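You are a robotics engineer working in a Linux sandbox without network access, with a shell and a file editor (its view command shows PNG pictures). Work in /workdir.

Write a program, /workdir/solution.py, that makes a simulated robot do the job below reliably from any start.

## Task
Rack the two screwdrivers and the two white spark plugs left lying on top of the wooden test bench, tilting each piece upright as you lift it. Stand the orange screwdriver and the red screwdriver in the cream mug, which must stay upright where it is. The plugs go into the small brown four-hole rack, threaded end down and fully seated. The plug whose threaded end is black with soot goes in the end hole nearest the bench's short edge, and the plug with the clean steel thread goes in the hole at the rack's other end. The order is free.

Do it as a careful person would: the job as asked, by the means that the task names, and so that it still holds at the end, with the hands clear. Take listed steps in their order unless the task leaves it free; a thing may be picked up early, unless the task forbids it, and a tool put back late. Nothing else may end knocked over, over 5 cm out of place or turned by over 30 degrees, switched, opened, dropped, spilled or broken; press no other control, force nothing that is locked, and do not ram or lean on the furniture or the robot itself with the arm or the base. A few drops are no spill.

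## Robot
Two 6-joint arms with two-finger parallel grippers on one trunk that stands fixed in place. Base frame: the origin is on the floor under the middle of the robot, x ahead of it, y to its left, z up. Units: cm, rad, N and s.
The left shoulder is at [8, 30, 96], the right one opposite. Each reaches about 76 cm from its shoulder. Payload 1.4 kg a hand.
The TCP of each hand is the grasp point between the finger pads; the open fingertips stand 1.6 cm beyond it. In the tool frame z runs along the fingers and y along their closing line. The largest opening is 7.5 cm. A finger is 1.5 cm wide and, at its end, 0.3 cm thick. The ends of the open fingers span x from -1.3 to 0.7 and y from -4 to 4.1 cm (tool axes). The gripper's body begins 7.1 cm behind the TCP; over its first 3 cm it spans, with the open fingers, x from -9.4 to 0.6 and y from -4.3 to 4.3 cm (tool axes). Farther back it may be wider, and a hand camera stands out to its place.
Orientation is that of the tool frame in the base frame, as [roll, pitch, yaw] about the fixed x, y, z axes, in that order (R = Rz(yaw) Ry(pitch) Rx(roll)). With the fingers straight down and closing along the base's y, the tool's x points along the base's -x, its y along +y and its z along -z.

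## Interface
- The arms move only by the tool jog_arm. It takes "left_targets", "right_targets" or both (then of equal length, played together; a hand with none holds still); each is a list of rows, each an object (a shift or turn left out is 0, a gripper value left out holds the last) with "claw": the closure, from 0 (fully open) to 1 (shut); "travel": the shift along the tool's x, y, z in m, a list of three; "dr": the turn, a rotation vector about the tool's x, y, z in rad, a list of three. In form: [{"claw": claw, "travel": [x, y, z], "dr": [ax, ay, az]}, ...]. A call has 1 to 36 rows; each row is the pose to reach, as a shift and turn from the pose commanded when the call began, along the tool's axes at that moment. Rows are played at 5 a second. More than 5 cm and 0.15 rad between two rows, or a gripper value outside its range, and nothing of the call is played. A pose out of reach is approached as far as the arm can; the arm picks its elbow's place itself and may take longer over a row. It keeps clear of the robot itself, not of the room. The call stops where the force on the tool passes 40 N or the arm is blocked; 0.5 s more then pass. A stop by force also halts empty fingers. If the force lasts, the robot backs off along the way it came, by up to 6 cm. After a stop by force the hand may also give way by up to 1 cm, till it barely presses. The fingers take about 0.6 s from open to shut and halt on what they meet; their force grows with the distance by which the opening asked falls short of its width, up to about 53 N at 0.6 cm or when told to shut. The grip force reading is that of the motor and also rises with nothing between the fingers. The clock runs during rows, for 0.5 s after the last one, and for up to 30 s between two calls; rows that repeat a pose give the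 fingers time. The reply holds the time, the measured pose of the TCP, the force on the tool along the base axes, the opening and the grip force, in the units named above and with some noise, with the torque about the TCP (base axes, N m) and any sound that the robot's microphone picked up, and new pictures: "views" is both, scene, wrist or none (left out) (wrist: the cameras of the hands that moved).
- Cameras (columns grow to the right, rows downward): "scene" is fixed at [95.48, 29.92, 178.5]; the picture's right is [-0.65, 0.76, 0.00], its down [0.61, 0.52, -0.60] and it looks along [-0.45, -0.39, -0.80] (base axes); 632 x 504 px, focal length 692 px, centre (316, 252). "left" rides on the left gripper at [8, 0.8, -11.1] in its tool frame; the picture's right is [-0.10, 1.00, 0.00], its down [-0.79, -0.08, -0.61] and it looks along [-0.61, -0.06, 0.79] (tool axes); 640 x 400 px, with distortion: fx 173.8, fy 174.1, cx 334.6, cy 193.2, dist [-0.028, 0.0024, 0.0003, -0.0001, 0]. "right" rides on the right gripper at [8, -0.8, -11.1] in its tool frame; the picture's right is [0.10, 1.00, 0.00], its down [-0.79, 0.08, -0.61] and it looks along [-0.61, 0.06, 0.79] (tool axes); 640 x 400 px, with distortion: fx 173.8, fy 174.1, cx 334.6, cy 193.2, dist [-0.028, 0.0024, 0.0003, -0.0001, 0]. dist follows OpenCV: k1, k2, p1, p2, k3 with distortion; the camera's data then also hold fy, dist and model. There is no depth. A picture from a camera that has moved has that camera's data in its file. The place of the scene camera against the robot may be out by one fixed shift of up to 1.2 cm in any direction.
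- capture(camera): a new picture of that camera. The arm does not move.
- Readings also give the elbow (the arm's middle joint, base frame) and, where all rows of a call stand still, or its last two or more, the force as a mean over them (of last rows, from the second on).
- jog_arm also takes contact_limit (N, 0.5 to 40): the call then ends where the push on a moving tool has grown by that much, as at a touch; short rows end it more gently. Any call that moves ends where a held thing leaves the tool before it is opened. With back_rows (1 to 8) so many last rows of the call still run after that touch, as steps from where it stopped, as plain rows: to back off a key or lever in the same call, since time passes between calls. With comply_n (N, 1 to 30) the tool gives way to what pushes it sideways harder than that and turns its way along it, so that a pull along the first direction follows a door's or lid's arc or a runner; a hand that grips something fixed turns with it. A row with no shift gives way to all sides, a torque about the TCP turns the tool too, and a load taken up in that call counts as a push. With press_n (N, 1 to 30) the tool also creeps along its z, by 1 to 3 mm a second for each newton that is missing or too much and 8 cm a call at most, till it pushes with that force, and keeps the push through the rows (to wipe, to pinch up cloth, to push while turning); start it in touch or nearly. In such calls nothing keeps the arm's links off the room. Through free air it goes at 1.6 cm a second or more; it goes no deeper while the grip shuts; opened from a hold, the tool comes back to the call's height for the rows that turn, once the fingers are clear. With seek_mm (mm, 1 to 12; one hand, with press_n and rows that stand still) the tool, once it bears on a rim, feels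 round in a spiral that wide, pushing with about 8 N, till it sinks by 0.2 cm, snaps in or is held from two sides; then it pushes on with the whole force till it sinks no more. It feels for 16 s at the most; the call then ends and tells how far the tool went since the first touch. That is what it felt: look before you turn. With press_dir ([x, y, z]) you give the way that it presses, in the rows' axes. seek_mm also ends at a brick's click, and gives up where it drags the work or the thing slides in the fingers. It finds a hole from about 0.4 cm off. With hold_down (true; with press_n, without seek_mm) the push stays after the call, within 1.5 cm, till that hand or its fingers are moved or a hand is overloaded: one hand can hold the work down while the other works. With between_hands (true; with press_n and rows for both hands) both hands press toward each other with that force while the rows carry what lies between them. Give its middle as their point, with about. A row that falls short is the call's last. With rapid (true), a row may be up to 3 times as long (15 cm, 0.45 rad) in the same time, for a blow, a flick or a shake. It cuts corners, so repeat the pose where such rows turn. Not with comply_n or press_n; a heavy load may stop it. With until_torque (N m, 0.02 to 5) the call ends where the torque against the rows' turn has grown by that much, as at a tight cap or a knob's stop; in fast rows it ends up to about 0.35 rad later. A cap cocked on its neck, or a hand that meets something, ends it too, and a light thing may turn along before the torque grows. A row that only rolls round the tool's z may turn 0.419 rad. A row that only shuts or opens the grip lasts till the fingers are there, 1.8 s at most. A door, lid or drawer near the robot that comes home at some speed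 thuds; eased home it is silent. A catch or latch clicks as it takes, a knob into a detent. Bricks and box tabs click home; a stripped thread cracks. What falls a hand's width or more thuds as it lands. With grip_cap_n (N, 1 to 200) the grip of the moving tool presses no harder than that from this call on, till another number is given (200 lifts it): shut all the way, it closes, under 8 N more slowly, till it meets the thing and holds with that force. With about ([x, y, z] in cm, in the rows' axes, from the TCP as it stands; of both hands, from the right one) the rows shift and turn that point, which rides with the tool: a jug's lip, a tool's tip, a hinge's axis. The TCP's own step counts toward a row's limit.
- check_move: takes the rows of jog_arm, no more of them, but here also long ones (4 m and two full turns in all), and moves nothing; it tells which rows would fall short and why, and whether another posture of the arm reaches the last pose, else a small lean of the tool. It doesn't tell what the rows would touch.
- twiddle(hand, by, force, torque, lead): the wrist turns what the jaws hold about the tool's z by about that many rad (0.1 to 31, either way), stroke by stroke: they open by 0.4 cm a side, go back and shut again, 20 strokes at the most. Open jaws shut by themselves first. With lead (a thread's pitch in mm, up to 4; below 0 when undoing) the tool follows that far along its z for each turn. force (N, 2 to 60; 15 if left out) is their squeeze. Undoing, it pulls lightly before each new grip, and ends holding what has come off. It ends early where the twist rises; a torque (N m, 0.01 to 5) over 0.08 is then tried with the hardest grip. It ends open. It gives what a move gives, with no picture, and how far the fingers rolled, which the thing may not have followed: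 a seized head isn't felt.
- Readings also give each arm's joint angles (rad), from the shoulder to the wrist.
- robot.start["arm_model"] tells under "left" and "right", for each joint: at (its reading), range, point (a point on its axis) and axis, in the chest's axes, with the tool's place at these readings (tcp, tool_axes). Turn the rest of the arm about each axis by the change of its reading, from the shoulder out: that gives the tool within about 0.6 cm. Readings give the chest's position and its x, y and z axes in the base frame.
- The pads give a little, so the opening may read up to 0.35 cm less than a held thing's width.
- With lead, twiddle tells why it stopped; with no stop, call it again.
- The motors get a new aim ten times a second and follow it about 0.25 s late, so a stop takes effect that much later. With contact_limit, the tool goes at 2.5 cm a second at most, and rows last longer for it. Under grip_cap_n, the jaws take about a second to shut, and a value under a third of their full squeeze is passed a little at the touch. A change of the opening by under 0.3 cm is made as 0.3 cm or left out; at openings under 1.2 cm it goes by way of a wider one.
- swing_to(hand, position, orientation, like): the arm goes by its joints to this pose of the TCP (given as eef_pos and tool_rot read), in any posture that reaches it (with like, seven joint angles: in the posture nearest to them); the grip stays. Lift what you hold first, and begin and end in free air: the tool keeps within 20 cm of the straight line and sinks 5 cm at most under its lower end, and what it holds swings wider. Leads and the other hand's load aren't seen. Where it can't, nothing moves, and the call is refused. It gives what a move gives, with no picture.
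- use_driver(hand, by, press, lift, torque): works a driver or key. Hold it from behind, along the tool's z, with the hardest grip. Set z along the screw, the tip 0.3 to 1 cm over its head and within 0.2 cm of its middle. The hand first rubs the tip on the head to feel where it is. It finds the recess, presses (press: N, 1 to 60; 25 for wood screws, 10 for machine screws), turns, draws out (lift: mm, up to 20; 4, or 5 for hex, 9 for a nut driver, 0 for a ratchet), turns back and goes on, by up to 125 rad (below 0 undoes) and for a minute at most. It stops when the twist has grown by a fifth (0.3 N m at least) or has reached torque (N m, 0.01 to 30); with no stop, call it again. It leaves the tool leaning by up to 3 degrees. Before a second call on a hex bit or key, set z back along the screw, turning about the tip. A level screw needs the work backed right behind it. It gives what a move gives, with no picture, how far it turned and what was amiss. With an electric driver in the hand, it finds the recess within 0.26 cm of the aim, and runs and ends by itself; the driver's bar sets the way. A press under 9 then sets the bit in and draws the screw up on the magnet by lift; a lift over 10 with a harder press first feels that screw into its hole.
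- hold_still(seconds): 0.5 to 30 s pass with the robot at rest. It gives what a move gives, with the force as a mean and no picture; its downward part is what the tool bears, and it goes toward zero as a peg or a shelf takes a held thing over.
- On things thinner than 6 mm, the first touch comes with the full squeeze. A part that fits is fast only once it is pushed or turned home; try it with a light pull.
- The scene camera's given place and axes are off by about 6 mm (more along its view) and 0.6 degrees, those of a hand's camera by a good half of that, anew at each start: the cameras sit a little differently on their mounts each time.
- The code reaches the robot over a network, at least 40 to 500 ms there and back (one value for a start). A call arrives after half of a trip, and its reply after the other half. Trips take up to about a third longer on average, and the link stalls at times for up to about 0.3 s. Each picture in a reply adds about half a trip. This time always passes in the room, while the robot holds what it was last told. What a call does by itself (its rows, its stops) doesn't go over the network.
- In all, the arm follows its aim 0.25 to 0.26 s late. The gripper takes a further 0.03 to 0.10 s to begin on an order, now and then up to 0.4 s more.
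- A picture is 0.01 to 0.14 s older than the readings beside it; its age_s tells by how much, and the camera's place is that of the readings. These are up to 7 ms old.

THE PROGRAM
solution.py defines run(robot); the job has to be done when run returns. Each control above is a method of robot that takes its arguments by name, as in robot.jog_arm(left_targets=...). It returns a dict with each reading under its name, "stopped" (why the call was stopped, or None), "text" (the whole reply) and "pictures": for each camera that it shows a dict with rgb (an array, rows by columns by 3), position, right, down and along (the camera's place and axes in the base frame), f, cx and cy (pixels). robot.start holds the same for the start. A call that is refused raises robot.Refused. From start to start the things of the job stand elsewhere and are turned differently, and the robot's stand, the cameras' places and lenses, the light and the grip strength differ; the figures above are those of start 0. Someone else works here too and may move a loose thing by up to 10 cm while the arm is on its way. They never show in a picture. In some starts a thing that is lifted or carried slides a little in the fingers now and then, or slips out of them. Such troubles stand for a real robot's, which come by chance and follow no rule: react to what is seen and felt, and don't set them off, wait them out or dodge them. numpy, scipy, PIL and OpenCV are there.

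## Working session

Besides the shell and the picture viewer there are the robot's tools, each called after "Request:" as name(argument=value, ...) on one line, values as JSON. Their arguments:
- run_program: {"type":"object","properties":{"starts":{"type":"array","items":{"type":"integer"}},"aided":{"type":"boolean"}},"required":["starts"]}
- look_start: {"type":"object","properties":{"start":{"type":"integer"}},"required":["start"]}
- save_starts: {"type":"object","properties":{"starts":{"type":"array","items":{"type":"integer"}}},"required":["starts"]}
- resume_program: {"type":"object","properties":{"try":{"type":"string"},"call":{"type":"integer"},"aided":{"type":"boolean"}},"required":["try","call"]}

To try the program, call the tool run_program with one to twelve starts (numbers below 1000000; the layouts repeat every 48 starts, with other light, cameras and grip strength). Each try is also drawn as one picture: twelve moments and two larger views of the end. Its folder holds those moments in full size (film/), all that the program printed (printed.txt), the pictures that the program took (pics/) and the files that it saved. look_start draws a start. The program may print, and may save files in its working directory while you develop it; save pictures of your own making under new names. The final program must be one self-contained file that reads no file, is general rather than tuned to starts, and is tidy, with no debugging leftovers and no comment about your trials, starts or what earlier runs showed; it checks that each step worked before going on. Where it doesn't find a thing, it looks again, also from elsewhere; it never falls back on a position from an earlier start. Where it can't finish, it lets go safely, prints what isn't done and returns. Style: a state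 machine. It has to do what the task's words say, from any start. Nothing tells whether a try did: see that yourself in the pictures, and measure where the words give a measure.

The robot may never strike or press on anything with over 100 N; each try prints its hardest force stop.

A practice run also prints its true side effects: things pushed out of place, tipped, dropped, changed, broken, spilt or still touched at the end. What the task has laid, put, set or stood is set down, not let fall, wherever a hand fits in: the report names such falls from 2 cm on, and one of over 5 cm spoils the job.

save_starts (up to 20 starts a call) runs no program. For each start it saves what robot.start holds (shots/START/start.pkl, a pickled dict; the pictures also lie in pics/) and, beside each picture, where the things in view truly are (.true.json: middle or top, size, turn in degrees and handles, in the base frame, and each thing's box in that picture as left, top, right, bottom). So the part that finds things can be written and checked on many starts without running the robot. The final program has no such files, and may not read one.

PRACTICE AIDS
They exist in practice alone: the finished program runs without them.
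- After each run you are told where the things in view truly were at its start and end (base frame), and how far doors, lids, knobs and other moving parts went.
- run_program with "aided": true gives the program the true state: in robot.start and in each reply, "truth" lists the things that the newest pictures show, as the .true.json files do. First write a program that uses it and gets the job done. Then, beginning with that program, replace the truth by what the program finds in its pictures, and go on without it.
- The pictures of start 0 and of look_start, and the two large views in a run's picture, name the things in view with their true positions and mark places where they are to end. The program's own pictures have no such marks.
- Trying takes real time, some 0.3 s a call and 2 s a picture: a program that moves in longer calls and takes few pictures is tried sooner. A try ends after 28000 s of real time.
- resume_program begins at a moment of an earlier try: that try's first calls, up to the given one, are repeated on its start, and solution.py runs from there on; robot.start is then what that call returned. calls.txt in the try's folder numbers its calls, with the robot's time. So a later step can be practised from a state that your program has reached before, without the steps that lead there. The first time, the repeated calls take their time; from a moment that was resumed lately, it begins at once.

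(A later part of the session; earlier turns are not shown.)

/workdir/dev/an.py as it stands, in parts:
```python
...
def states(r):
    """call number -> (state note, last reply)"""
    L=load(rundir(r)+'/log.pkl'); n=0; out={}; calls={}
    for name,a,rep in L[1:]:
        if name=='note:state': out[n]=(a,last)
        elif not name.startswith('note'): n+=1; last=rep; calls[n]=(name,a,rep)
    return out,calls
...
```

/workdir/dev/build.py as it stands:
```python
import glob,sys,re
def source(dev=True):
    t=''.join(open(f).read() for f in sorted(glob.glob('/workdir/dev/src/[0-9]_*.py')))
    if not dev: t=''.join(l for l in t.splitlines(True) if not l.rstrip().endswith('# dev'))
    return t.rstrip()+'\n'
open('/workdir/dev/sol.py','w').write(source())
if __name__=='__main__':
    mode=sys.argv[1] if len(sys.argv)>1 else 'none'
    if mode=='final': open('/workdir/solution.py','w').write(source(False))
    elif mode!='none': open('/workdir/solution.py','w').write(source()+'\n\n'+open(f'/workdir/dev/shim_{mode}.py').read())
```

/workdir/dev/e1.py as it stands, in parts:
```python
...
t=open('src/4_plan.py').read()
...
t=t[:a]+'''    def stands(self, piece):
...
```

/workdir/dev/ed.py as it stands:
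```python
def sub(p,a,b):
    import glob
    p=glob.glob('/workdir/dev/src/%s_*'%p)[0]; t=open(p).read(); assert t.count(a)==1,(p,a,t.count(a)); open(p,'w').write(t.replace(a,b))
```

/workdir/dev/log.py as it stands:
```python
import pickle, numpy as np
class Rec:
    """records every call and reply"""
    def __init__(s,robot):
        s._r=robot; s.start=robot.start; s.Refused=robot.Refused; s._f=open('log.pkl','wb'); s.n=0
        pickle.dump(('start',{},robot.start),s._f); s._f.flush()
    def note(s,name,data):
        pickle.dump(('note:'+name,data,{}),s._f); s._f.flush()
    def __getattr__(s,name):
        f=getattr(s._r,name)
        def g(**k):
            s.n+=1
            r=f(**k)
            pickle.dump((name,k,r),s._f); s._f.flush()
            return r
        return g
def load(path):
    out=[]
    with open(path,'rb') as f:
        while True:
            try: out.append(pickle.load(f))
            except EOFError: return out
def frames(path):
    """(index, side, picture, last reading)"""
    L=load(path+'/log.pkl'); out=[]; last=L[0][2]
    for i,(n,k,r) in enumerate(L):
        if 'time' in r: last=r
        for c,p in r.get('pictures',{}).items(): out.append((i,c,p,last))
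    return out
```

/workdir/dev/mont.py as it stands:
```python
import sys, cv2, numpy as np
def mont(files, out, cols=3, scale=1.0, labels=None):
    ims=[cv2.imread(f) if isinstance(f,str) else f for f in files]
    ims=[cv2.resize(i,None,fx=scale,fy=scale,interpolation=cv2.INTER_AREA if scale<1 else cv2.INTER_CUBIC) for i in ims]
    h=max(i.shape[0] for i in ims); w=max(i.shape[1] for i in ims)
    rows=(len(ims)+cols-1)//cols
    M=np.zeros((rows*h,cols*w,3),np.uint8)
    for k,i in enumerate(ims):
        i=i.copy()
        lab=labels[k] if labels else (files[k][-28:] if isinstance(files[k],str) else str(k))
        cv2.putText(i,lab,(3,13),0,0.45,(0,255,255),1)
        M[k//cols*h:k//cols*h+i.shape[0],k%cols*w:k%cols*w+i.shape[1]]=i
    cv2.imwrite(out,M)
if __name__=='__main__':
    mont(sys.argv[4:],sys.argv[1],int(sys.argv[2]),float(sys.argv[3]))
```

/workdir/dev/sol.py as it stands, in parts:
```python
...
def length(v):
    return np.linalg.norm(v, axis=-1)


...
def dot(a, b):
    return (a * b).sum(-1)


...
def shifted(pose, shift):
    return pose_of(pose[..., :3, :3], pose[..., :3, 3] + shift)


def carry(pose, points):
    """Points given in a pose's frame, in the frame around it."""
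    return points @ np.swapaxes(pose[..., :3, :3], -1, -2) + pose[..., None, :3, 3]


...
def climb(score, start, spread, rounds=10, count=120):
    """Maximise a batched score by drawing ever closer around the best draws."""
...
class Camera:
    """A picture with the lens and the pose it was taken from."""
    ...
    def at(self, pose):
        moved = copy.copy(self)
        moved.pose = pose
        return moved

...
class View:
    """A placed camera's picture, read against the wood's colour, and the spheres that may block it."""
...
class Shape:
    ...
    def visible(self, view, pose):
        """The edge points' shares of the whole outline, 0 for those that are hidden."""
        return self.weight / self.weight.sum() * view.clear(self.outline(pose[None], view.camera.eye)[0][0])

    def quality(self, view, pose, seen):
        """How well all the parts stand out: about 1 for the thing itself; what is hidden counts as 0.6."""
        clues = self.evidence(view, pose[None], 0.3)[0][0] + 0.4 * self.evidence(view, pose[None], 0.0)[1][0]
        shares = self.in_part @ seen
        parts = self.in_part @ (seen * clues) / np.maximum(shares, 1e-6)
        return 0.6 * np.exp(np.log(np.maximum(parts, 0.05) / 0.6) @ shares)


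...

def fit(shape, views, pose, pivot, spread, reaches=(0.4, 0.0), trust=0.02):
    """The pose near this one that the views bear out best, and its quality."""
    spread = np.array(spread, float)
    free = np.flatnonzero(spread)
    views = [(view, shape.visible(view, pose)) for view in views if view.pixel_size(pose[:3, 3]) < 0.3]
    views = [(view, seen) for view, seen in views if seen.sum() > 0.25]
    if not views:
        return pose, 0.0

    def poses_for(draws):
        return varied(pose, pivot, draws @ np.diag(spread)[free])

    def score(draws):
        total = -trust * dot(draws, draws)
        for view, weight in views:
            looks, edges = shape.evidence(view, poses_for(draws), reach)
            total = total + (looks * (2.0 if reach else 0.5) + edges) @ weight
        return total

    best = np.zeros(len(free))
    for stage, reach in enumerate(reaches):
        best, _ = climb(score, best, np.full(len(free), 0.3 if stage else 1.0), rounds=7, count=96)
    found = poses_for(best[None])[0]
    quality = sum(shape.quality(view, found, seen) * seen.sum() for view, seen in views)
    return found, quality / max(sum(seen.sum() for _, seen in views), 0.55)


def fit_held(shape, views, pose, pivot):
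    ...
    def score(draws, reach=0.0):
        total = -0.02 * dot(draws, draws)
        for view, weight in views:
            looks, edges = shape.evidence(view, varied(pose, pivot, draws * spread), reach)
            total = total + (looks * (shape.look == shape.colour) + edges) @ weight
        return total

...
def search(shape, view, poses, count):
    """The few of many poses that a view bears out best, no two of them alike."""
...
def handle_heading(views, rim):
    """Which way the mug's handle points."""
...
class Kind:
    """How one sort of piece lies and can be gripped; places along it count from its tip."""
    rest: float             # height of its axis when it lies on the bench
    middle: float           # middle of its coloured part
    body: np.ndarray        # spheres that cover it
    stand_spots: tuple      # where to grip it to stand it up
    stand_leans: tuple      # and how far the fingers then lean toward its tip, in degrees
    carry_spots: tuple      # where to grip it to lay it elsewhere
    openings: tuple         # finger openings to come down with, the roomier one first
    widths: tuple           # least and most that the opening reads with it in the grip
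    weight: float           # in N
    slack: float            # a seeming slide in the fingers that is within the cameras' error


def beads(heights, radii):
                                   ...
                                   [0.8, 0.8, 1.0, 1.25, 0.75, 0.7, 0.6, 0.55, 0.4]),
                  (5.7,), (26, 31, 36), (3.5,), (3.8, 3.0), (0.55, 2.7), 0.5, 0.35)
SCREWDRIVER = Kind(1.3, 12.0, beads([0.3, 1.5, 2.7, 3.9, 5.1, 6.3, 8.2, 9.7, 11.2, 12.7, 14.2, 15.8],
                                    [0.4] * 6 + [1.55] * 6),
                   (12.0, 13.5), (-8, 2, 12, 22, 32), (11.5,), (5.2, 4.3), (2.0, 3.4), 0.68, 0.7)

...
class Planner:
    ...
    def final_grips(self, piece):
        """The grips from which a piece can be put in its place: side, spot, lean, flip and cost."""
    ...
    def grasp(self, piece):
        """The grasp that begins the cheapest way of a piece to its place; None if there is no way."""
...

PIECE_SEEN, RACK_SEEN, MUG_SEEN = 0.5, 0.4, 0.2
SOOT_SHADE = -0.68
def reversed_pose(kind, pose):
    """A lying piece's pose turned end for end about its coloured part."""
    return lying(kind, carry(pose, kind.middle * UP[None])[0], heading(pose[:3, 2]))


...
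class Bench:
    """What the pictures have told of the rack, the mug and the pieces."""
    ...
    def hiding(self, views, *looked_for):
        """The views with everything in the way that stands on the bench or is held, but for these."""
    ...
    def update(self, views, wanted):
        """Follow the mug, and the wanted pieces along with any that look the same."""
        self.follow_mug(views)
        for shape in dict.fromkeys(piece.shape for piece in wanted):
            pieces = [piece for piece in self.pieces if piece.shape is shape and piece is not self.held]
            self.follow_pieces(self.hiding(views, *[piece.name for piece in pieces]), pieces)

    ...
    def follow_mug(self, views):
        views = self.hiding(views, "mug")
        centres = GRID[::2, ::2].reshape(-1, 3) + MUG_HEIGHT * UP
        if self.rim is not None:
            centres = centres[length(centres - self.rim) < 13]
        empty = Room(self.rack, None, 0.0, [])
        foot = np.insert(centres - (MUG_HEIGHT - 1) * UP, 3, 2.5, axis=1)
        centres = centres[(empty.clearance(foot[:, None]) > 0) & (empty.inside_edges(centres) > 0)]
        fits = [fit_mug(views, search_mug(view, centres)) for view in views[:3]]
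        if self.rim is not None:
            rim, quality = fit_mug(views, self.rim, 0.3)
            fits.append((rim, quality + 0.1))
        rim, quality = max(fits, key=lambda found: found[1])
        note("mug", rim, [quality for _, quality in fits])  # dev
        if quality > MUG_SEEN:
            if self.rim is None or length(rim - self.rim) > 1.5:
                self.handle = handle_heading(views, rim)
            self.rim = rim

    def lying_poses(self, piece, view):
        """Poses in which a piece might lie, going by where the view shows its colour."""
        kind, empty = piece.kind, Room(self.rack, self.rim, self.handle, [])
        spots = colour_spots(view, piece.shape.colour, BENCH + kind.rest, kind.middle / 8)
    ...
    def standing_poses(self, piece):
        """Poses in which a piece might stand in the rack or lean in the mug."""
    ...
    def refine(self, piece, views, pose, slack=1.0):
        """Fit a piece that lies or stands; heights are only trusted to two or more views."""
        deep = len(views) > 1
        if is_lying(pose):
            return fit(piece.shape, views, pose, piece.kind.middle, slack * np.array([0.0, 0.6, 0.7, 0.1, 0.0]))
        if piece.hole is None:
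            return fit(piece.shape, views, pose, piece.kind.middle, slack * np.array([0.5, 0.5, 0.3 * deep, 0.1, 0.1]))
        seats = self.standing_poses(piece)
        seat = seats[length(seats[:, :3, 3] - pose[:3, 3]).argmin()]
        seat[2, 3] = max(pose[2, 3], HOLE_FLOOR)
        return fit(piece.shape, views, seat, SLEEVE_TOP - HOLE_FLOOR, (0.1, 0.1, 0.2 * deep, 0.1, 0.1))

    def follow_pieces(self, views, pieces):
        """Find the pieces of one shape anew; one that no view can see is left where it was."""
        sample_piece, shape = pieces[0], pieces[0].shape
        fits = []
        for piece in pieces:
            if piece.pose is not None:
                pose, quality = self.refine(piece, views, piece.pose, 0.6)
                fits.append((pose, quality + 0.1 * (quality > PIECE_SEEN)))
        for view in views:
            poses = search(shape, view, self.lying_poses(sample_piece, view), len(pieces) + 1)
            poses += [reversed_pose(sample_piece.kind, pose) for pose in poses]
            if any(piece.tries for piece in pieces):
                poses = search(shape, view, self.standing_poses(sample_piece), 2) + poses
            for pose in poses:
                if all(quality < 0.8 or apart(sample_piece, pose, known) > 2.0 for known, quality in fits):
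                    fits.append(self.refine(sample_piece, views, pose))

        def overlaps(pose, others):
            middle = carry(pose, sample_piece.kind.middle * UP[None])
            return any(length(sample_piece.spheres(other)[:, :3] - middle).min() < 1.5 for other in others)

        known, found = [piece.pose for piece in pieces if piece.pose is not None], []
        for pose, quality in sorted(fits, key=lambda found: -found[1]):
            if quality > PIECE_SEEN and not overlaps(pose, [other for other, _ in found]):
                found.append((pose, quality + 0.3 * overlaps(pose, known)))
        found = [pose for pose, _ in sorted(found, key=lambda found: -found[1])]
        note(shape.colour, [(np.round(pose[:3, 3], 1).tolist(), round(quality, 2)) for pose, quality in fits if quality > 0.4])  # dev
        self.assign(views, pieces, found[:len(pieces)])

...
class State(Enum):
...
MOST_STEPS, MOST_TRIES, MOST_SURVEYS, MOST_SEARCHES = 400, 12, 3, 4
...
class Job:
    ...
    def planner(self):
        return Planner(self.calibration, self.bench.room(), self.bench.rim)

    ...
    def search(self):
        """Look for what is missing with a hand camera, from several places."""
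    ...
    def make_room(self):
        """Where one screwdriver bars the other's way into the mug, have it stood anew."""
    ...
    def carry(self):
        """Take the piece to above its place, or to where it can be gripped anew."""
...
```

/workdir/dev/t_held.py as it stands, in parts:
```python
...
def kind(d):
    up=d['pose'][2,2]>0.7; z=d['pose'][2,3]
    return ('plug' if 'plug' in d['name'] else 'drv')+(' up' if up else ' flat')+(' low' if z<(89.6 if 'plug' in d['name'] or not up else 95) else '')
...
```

```bash
cd /workdir/dev; cat > t_stand.py <<'E'
import sys; sys.path.insert(0,'/workdir/dev')
from an import *
import sol
sol.note=lambda *a: None
def views_of(st,rep):
    views=[]
    for nm,pose,bl in st['views']:
        if nm in rep.get('pictures',{}):
            v=View(Camera(nm,rep['pictures'][nm]).at(pose),st['wood'][nm]); v.blockers=bl; views.append(v)
    return views
def bench_of(st):
    b=Bench(); b.rack=st['rack']; b.rim=st['rim']; b.handle=st['handle']
    for p,(k,pose,pl) in zip(b.pieces,st['pieces']): p.pose=pose; p.placed=pl; p.tries=1
    return b
if __name__=='__main__':
  for r in sys.argv[1:]:
    S,C=states(r); last=None
    for n,(st,rep) in S.items():
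        if len(st['views'])!=1 or st['held']: continue
        T=[t for t in rep['truth'] if 'screw' in t['name']]
        key=str([np.round(t['centre']) for t in T])
        if key==last: continue
        last=key
        b=bench_of(st); views=views_of(st,rep); out=[]
        for p in b.pieces[:2]:
            vs=b.hiding(views,p.name)
            st_=[b.refine(p,vs,q) for q in search(p.shape,vs[0],b.standing_poses(p),2)]
            ly=search(p.shape,vs[0],b.lying_poses(p,vs[0]),2); ly+=[reversed_pose(p.kind,q) for q in ly]
            ly=[b.refine(p,vs,q) for q in ly]
            sb=max(st_,key=lambda f:f[1],default=(None,0))
            out.append('%s %s stand %.2f (seen %.2f raw %.2f) lie %.2f'%(p.name[:3],'IN ' if p.placed else '   ',sb[1],0 if sb[0] is None else p.shape.visible(vs[0],sb[0]).sum(),0 if sb[0] is None else p.shape.quality(vs[0],sb[0],p.shape.visible(vs[0],sb[0])),max([f[1] for f in ly],default=0)))
        print(r,n,sum(t['centre'][2]>90 for t in T),' | '.join(out))
E
ls ../runs; (python t_stand.py 007_start1 007_start2 007_start3 007_start4 009_start6 009_start7 009_start9 009_start10 > o1.txt 2>&1 &  python t_stand.py 010_start5 010_start8 010_start19 010_start31 009_start5 > o2.txt 2>&1; wait); cat o1.txt o2.txt
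```

```text
003_start0
004_start0
004_start17
004_start26
004_start3
005_start26
005_start3
006_start0
007_start1
007_start2
007_start3
007_start4
008_start2
009_start10
009_start5
009_start6
009_start7
009_start8
009_start9
010_start19
010_start31
010_start5
010_start8
007_start1 29 0 ora     stand 0.00 (seen 0.00 raw 0.00) lie 1.03 | red     stand 0.00 (seen 0.00 raw 0.00) lie 1.26
007_start1 54 0 ora     stand 0.00 (seen 0.00 raw 0.00) lie 1.25 | red     stand 0.00 (seen 0.00 raw 0.00) lie 1.25
007_start1 78 1 ora IN  stand 0.59 (seen 0.43 raw 0.76) lie 0.00 | red     stand 0.00 (seen 0.00 raw 0.00) lie 1.25
007_start1 103 1 ora IN  stand 0.60 (seen 0.43 raw 0.77) lie 0.00 | red     stand 0.00 (seen 0.00 raw 0.00) lie 1.47
007_start1 127 2 ora IN  stand 0.68 (seen 0.43 raw 0.88) lie 0.00 | red IN  stand 0.71 (seen 0.43 raw 0.92) lie 0.00
007_start2 29 0 ora     stand 0.00 (seen 0.00 raw 0.00) lie 1.11 | red     stand 0.00 (seen 0.00 raw 0.00) lie 1.11
007_start2 53 1 ora     stand 0.00 (seen 0.00 raw 0.00) lie 1.09 | red IN  stand 0.59 (seen 0.37 raw 0.86) lie 0.00
007_start2 76 1 ora     stand 0.00 (seen 0.00 raw 0.00) lie 1.44 | red IN  stand 0.59 (seen 0.37 raw 0.86) lie 0.00
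007_start2 100 2 ora IN  stand 0.70 (seen 0.43 raw 0.91) lie 0.38 | red IN  stand 0.64 (seen 0.37 raw 0.86) lie 0.38
007_start3 29 0 ora     stand 0.00 (seen 0.00 raw 0.00) lie 0.99 | red     stand 0.00 (seen 0.00 raw 0.00) lie 0.95
007_start3 54 0 ora     stand 0.00 (seen 0.00 raw 0.00) lie 1.43 | red     stand 0.00 (seen 0.00 raw 0.00) lie 0.97
007_start3 78 1 ora IN  stand 0.68 (seen 0.43 raw 0.88) lie 0.00 | red     stand 0.34 (seen 0.35 raw 0.55) lie 0.97
007_start3 102 1 ora IN  stand 0.68 (seen 0.43 raw 0.88) lie 0.00 | red     stand 0.45 (seen 0.43 raw 0.58) lie 1.33
007_start3 127 2 ora IN  stand 0.68 (seen 0.43 raw 0.88) lie 0.00 | red IN  stand 0.67 (seen 0.43 raw 0.87) lie 0.00
007_start4 29 0 ora     stand 0.26 (seen 0.43 raw 0.34) lie 1.17 | red     stand 0.26 (seen 0.43 raw 0.34) lie 1.05
007_start4 52 1 ora IN  stand 0.61 (seen 0.37 raw 0.82) lie 0.00 | red     stand 0.26 (seen 0.43 raw 0.34) lie 1.06
007_start4 76 1 ora IN  stand 0.60 (seen 0.37 raw 0.81) lie 0.00 | red     stand 0.27 (seen 0.43 raw 0.35) lie 0.93
007_start4 100 2 ora IN  stand 0.61 (seen 0.37 raw 0.82) lie 0.45 | red IN  stand 0.63 (seen 0.43 raw 0.82) lie 0.00
009_start6 29 0 ora     stand 0.40 (seen 0.43 raw 0.52) lie 1.17 | red     stand 0.40 (seen 0.43 raw 0.52) lie 1.46
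009_start6 53 0 ora     stand 0.41 (seen 0.43 raw 0.53) lie 1.35 | red     stand 0.41 (seen 0.43 raw 0.53) lie 1.46
009_start6 76 1 ora IN  stand 0.68 (seen 0.43 raw 0.87) lie 0.00 | red     stand 0.30 (seen 0.40 raw 0.43) lie 1.46
009_start6 100 1 ora IN  stand 0.68 (seen 0.43 raw 0.87) lie 0.00 | red     stand 0.29 (seen 0.40 raw 0.40) lie 1.39
009_start6 142 2 ora IN  stand 0.69 (seen 0.43 raw 0.89) lie 0.00 | red IN  stand 0.74 (seen 0.45 raw 0.90) lie 0.00
009_start7 29 0 ora     stand 0.00 (seen 0.00 raw 0.00) lie 1.14 | red     stand 0.00 (seen 0.00 raw 0.00) lie 1.08
009_start7 54 1 ora     stand 0.00 (seen 0.00 raw 0.00) lie 1.14 | red IN  stand 0.60 (seen 0.45 raw 0.73) lie 0.54
009_start7 79 1 ora     stand 0.00 (seen 0.00 raw 0.00) lie 1.41 | red IN  stand 0.62 (seen 0.45 raw 0.75) lie 0.53
009_start7 105 2 ora IN  stand 0.69 (seen 0.43 raw 0.89) lie 0.00 | red IN  stand 0.72 (seen 0.52 raw 0.92) lie 0.58
009_start9 29 0 ora     stand 0.00 (seen 0.00 raw 0.00) lie 1.04 | red     stand 0.00 (seen 0.00 raw 0.00) lie 1.10
009_start9 52 0 ora     stand 0.00 (seen 0.00 raw 0.00) lie 1.06 | red     stand 0.00 (seen 0.00 raw 0.00) lie 1.43
009_start9 79 1 ora     stand 0.00 (seen 0.00 raw 0.00) lie 1.04 | red IN  stand 0.59 (seen 0.43 raw 0.92) lie 0.53
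009_start9 102 1 ora     stand 0.00 (seen 0.00 raw 0.00) lie 1.54 | red IN  stand 0.59 (seen 0.43 raw 0.92) lie 0.52
009_start9 128 2 ora IN  stand 0.61 (seen 0.40 raw 0.84) lie 0.62 | red IN  stand 0.63 (seen 0.42 raw 0.81) lie 0.51
009_start10 29 0 ora     stand 0.00 (seen 0.00 raw 0.00) lie 1.23 | red     stand 0.00 (seen 0.00 raw 0.00) lie 1.20
009_start10 53 1 ora IN  stand 0.64 (seen 0.37 raw 0.86) lie 0.00 | red     stand 0.00 (seen 0.00 raw 0.00) lie 1.25
009_start10 76 1 ora IN  stand 0.64 (seen 0.37 raw 0.86) lie 0.00 | red     stand 0.00 (seen 0.00 raw 0.00) lie 1.11
009_start10 100 2 ora IN  stand 0.64 (seen 0.43 raw 0.82) lie 0.00 | red IN  stand 0.70 (seen 0.43 raw 0.90) lie 0.00
010_start5 29 0 ora     stand 0.00 (seen 0.00 raw 0.00) lie 0.92 | red     stand 0.00 (seen 0.00 raw 0.00) lie 1.33
010_start5 50 0 ora     stand 0.00 (seen 0.00 raw 0.00) lie 1.61 | red     stand 0.00 (seen 0.00 raw 0.00) lie 1.32
010_start5 71 1 ora IN  stand 0.74 (seen 0.45 raw 0.90) lie 0.40 | red     stand 0.00 (seen 0.00 raw 0.00) lie 1.32
010_start5 115 1 ora IN  stand 0.74 (seen 0.45 raw 0.90) lie 0.41 | red     stand 0.47 (seen 0.43 raw 0.61) lie 1.47
010_start5 138 1 ora IN  stand 0.74 (seen 0.45 raw 0.90) lie 0.43 | red     stand 0.00 (seen 0.00 raw 0.00) lie 1.59
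010_start5 160 2 ora IN  stand 0.78 (seen 0.50 raw 0.89) lie 0.44 | red IN  stand 0.69 (seen 0.43 raw 0.89) lie 0.00
010_start8 29 0 ora     stand 0.00 (seen 0.00 raw 0.00) lie 1.12 | red     stand 0.00 (seen 0.00 raw 0.00) lie 1.24
010_start8 52 0 ora     stand 0.00 (seen 0.00 raw 0.00) lie 1.11 | red     stand 0.00 (seen 0.00 raw 0.00) lie 1.37
010_start8 69 0 ora     stand 0.00 (seen 0.00 raw 0.00) lie 1.12 | red     stand 0.00 (seen 0.00 raw 0.00) lie 1.44
010_start8 91 0 ora     stand 0.00 (seen 0.00 raw 0.00) lie 1.46 | red     stand 0.00 (seen 0.00 raw 0.00) lie 1.43
010_start8 141 1 ora IN  stand 0.64 (seen 0.40 raw 0.88) lie 0.47 | red     stand 0.00 (seen 0.00 raw 0.00) lie 1.43
010_start8 165 1 ora IN  stand 0.64 (seen 0.40 raw 0.88) lie 0.47 | red     stand 0.00 (seen 0.00 raw 0.00) lie 1.42
010_start8 207 2 ora IN  stand 0.62 (seen 0.40 raw 0.86) lie 0.38 | red     stand 0.78 (seen 0.52 raw 0.82) lie 0.69
010_start8 326 2 ora IN  stand 0.63 (seen 0.43 raw 0.88) lie 0.46 | red     stand 0.52 (seen 0.42 raw 0.80) lie 0.57
010_start8 352 2 ora IN  stand 0.64 (seen 0.43 raw 0.89) lie 0.46 | red     stand 0.51 (seen 0.42 raw 0.79) lie 0.53
010_start19 29 0 ora     stand 0.00 (seen 0.00 raw 0.00) lie 0.85 | red     stand 0.00 (seen 0.00 raw 0.00) lie 1.15
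010_start19 51 0 ora     stand 0.00 (seen 0.00 raw 0.00) lie 0.84 | red     stand 0.00 (seen 0.00 raw 0.00) lie 1.36
010_start19 78 1 ora     stand 0.00 (seen 0.00 raw 0.00) lie 0.84 | red IN  stand 0.53 (seen 0.37 raw 0.78) lie 0.45
010_start19 103 1 ora     stand 0.00 (seen 0.00 raw 0.00) lie 1.50 | red IN  stand 0.53 (seen 0.37 raw 0.78) lie 0.45
010_start19 128 2 ora IN  stand 0.68 (seen 0.43 raw 0.88) lie 0.45 | red IN  stand 0.56 (seen 0.40 raw 0.84) lie 0.45
010_start31 29 0 ora     stand 0.00 (seen 0.00 raw 0.00) lie 0.84 | red     stand 0.00 (seen 0.00 raw 0.00) lie 1.25
010_start31 52 1 ora IN  stand 0.65 (seen 0.43 raw 0.84) lie 0.68 | red     stand 0.00 (seen 0.00 raw 0.00) lie 1.24
010_start31 75 2 ora IN  stand 0.57 (seen 0.37 raw 0.84) lie 0.67 | red IN  stand 0.58 (seen 0.40 raw 0.80) lie 0.69
009_start5 29 0 ora     stand 0.00 (seen 0.00 raw 0.00) lie 0.91 | red     stand 0.00 (seen 0.00 raw 0.00) lie 1.33
009_start5 53 0 ora     stand 0.00 (seen 0.00 raw 0.00) lie 1.63 | red     stand 0.00 (seen 0.00 raw 0.00) lie 1.32
009_start5 78 1 ora IN  stand 0.69 (seen 0.43 raw 0.89) lie 0.00 | red     stand 0.49 (seen 0.43 raw 0.64) lie 1.32
```

```bash
cd /workdir/dev; grep -n "reaches\|trust\|PIECE_SEEN\|[^_]fit(" src/*.py | cut -c1-170; cat > /tmp/e.py <<'E'
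import sys; sys.path.insert(0,'/workdir/dev')
from ed import sub
sub(3,'''def fit(shape, views, pose, pivot, spread, reaches=(0.4, 0.0), trust=0.02):
    """The pose near this one that the views bear out best, and its quality."""''','''def fit(shape, views, pose, pivot, spread, in_sight=0.55):
    """The pose near this one that the views bear out best, and its quality, for which that share has to be in sight."""''')
sub(3,"total = -trust * dot(draws, draws)","total = -0.02 * dot(draws, draws)")
sub(3,'''    for stage, reach in enumerate(reaches):
        best, _ = climb(score, best, np.full(len(free), 0.3 if stage else 1.0), rounds=7, count=96)
''','''    for reach, scale in ((0.4, 1.0), (0.0, 0.3)):
        best, _ = climb(score, best, np.full(len(free), scale), rounds=7, count=96)
''')
sub(3,"max(sum(seen.sum() for _, seen in views), 0.55)","max(sum(seen.sum() for _, seen in views), in_sight)")
sub(6,'''            return fit(piece.shape, views, pose, piece.kind.middle, slack * np.array([0.5, 0.5, 0.3 * deep, 0.1, 0.1]))
''','''            spread = slack * np.array([0.5, 0.5, 0.3 * deep, 0.1, 0.1])
            return fit(piece.shape, views, pose, piece.kind.middle, spread, in_sight=0.37)
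''')
sub(6,"PIECE_SEEN, RACK_SEEN, MUG_SEEN = 0.5, 0.4, 0.2","RACK_SEEN, MUG_SEEN = 0.4, 0.2")
sub(6,"quality + 0.1 * (quality > PIECE_SEEN)","quality + 0.1 * (quality > piece.kind.seen)")
sub(6,"if quality > PIECE_SEEN and not","if quality > sample_piece.kind.seen and not")
sub(4,'''    slack: float            # a seeming slide in the fingers that is within the cameras' error
''','''    slack: float            # a seeming slide in the fingers that is within the cameras' error
    seen: float             # the least quality of a fit that counts as seeing it
''')
sub(4,"(0.55, 2.7), 0.5, 0.35)","(0.55, 2.7), 0.5, 0.35, 0.5)")
sub(4,"(2.0, 3.4), 0.68, 0.7)","(2.0, 3.4), 0.68, 0.7, 0.65)")
# the mug takes what stands in it along
sub(6,'''                self.handle = handle_heading(views, rim)
            self.rim = rim
''','''                self.handle = handle_heading(views, rim)
                for piece in self.pieces:
                    if piece.placed and piece.hole is None:
                        piece.pose = shifted(piece.pose, rim - self.rim)
            self.rim = rim
''')
E
python /tmp/e.py; python build.py; grep -h "^[0-9]* [01] \[" ../runs/010_*/notes.txt | python -c "
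import sys,re,numpy as np
q=[]
for l in sys.stdin:
    f=re.findall(r'\[\[([-\d.]+) ([-\d.]+) ([-\d.]+)\] ([\d.]+)\]',l)
    q.append(max([float(x[3]) for x in f],default=0))
print(np.sort(q).round(2))"
```

```text
src/3_find.py:124:def fit(shape, views, pose, pivot, spread, reaches=(0.4, 0.0), trust=0.02):
src/3_find.py:137:        total = -trust * dot(draws, draws)
src/3_find.py:144:    for stage, reach in enumerate(reaches):
src/6_bench.py:6:PIECE_SEEN, RACK_SEEN, MUG_SEEN = 0.5, 0.4, 0.2
src/6_bench.py:108:        """Fit a piece that lies or stands; heights are only trusted to two or more views."""
src/6_bench.py:111:            return fit(piece.shape, views, pose, piece.kind.middle, slack * np.array([0.0, 0.6, 0.7, 0.1, 0.0]))
src/6_bench.py:113:            return fit(piece.shape, views, pose, piece.kind.middle, slack * np.array([0.5, 0.5, 0.3 * deep, 0.1, 0.1]))
src/6_bench.py:117:        return fit(piece.shape, views, seat, SLEEVE_TOP - HOLE_FLOOR, (0.1, 0.1, 0.2 * deep, 0.1, 0.1))
src/6_bench.py:126:                fits.append((pose, quality + 0.1 * (quality > PIECE_SEEN)))
src/6_bench.py:142:            if quality > PIECE_SEEN and not overlaps(pose, [other for other, _ in found]):
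[0.57 0.58 0.61 0.65 0.65 0.66 0.67 0.68 0.69 0.7  0.7  0.71 0.72 0.72
 0.72 0.74 0.74 0.74 0.75 0.75 0.75 0.75 0.77 0.77 0.77 0.77 0.78 0.78
 0.78 0.78 0.78 0.79 0.79 0.79 0.79 0.81 0.81 0.84 0.84 0.84 0.84 0.84
 0.85 0.85 0.85 0.87 0.87 0.87 0.88 0.89 0.9  0.91 0.91 0.91 0.92 0.92
 0.92 0.92 0.92 0.93 0.94 0.94 0.94 0.95 0.96 0.96 0.96 0.97 0.97 0.97
 0.98 1.01 1.01 1.02 1.06 1.07 1.07 1.11 1.12 1.15 1.17 1.18 1.19 1.2
 1.2  1.21 1.22 1.22 1.22 1.22 1.22 1.23 1.24 1.24 1.24 1.25 1.25 1.25
 1.25 1.25 1.26 1.27 1.27 1.27 1.27 1.29 1.29 1.3  1.31 1.31 1.32 1.32
 1.32 1.33 1.34 1.34 1.34 1.35 1.35 1.37 1.37 1.38 1.41 1.41 1.42 1.42
 1.42 1.42 1.42 1.43 1.44 1.44 1.46 1.47 1.48 1.52 1.53 1.53 1.53 1.53
 1.53 1.56 1.57 1.6  1.69 1.71]
```

```bash
cd /workdir/dev; cat > t_replay.py <<'E'
from t_stand import *
def errs(b,T):
    out=[]
    for p in b.pieces:
        if p.pose is None: out.append('%s MISSING'%p.name[:3]); continue
        c=carry(p.pose,np.array([[0,0,4.1 if 'plug' in p.name else 8.5]]))[0]
        t=[t for t in T if 'centre' in t and ({'cle':'spare','soo':'fouled'}.get(p.name[:3],'screwdriver')) in t['name']]
        if not t: out.append('%s notruth'%p.name[:3]); continue
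        e=min(length(np.array(x['centre'])-c) for x in t)
        if e>2.0: out.append('%s ERR %.1f'%(p.name[:3],e))
    return out
for r in sys.argv[1:]:
    S,C=states(r); last=None; cnt=0
    for n,(st,rep) in S.items():
        if len(st['views'])!=1 or st['held']: continue
        T=rep['truth']
        key=str([np.round(t['centre']) for t in T if 'screw' in t['name']])
        if key==last: continue
        last=key; cnt+=1
        b=bench_of(st); views=views_of(st,rep)
        for i in (0,1):
            keep=b.pieces[i].pose,b.pieces[i].placed
            b.pieces[i].pose=None; b.pieces[i].placed=False
            b.update(views,[b.pieces[i]])
            e=[x for x in errs(b,T) if x[:3]==b.pieces[i].name[:3]]
            if e: print(r,n,e)
            b.pieces[i].pose,b.pieces[i].placed=keep
    print(r,cnt)
E
(python t_replay.py 007_start1 007_start2 007_start3 007_start4 009_start6 009_start7 009_start9 009_start10 > o1.txt 2>&1 &  python t_replay.py 010_start5 010_start8 010_start19 010_start31 009_start5 > o2.txt 2>&1; wait); cat o1.txt o2.txt
```

```text
007_start1 5
007_start2 4
007_start3 5
007_start4 4
009_start6 5
009_start7 4
009_start9 5
009_start10 4
010_start5 6
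010_start8 9
010_start19 5
010_start31 3
009_start5 3
```

```bash
cd /workdir/dev; cat > /tmp/e.py <<'E'
import sys; sys.path.insert(0,'/workdir/dev')
from ed import sub
sub(7,'''        if not options:
            return self.make_room()
''','''        if not options:
            self.dead_ends += 1
            return State.SEARCH if self.dead_ends % 2 else self.make_room(planner)
''')
sub(7,'''    def make_room(self):
        """Where one screwdriver bars the other's way into the mug, have it stood anew."""
        done, left = sorted(self.bench.pieces[:2], key=lambda piece: not piece.placed)
        if done.placed and not left.placed and left.pose is not None and max(done.tries, left.tries) < MOST_TRIES:
            done.placed, done.in_the_way = False, True
            done.tries += 3
            return State.CHOOSE
        return State.FINISH
''','''    def make_room(self, planner):
        """Where one screwdriver bars the other's way into the mug, have it stood anew."""
        done, left = sorted(self.bench.pieces[:2], key=lambda piece: not piece.placed)
        if not done.placed or left.placed or left.pose is None or max(done.tries, left.tries) >= MOST_TRIES:
            return State.FINISH
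        if planner.final_grips(left) or not planner.grasp(done):
            return State.FINISH
        done.placed, done.in_the_way = False, True
        done.tries += 3
        return State.CHOOSE
''')
sub(7,"self.surveys = self.searches = self.misses = 0","self.surveys = self.searches = self.dead_ends = self.misses = 0")
E
python /tmp/e.py; python build.py dev
```

```text
(no output)
```

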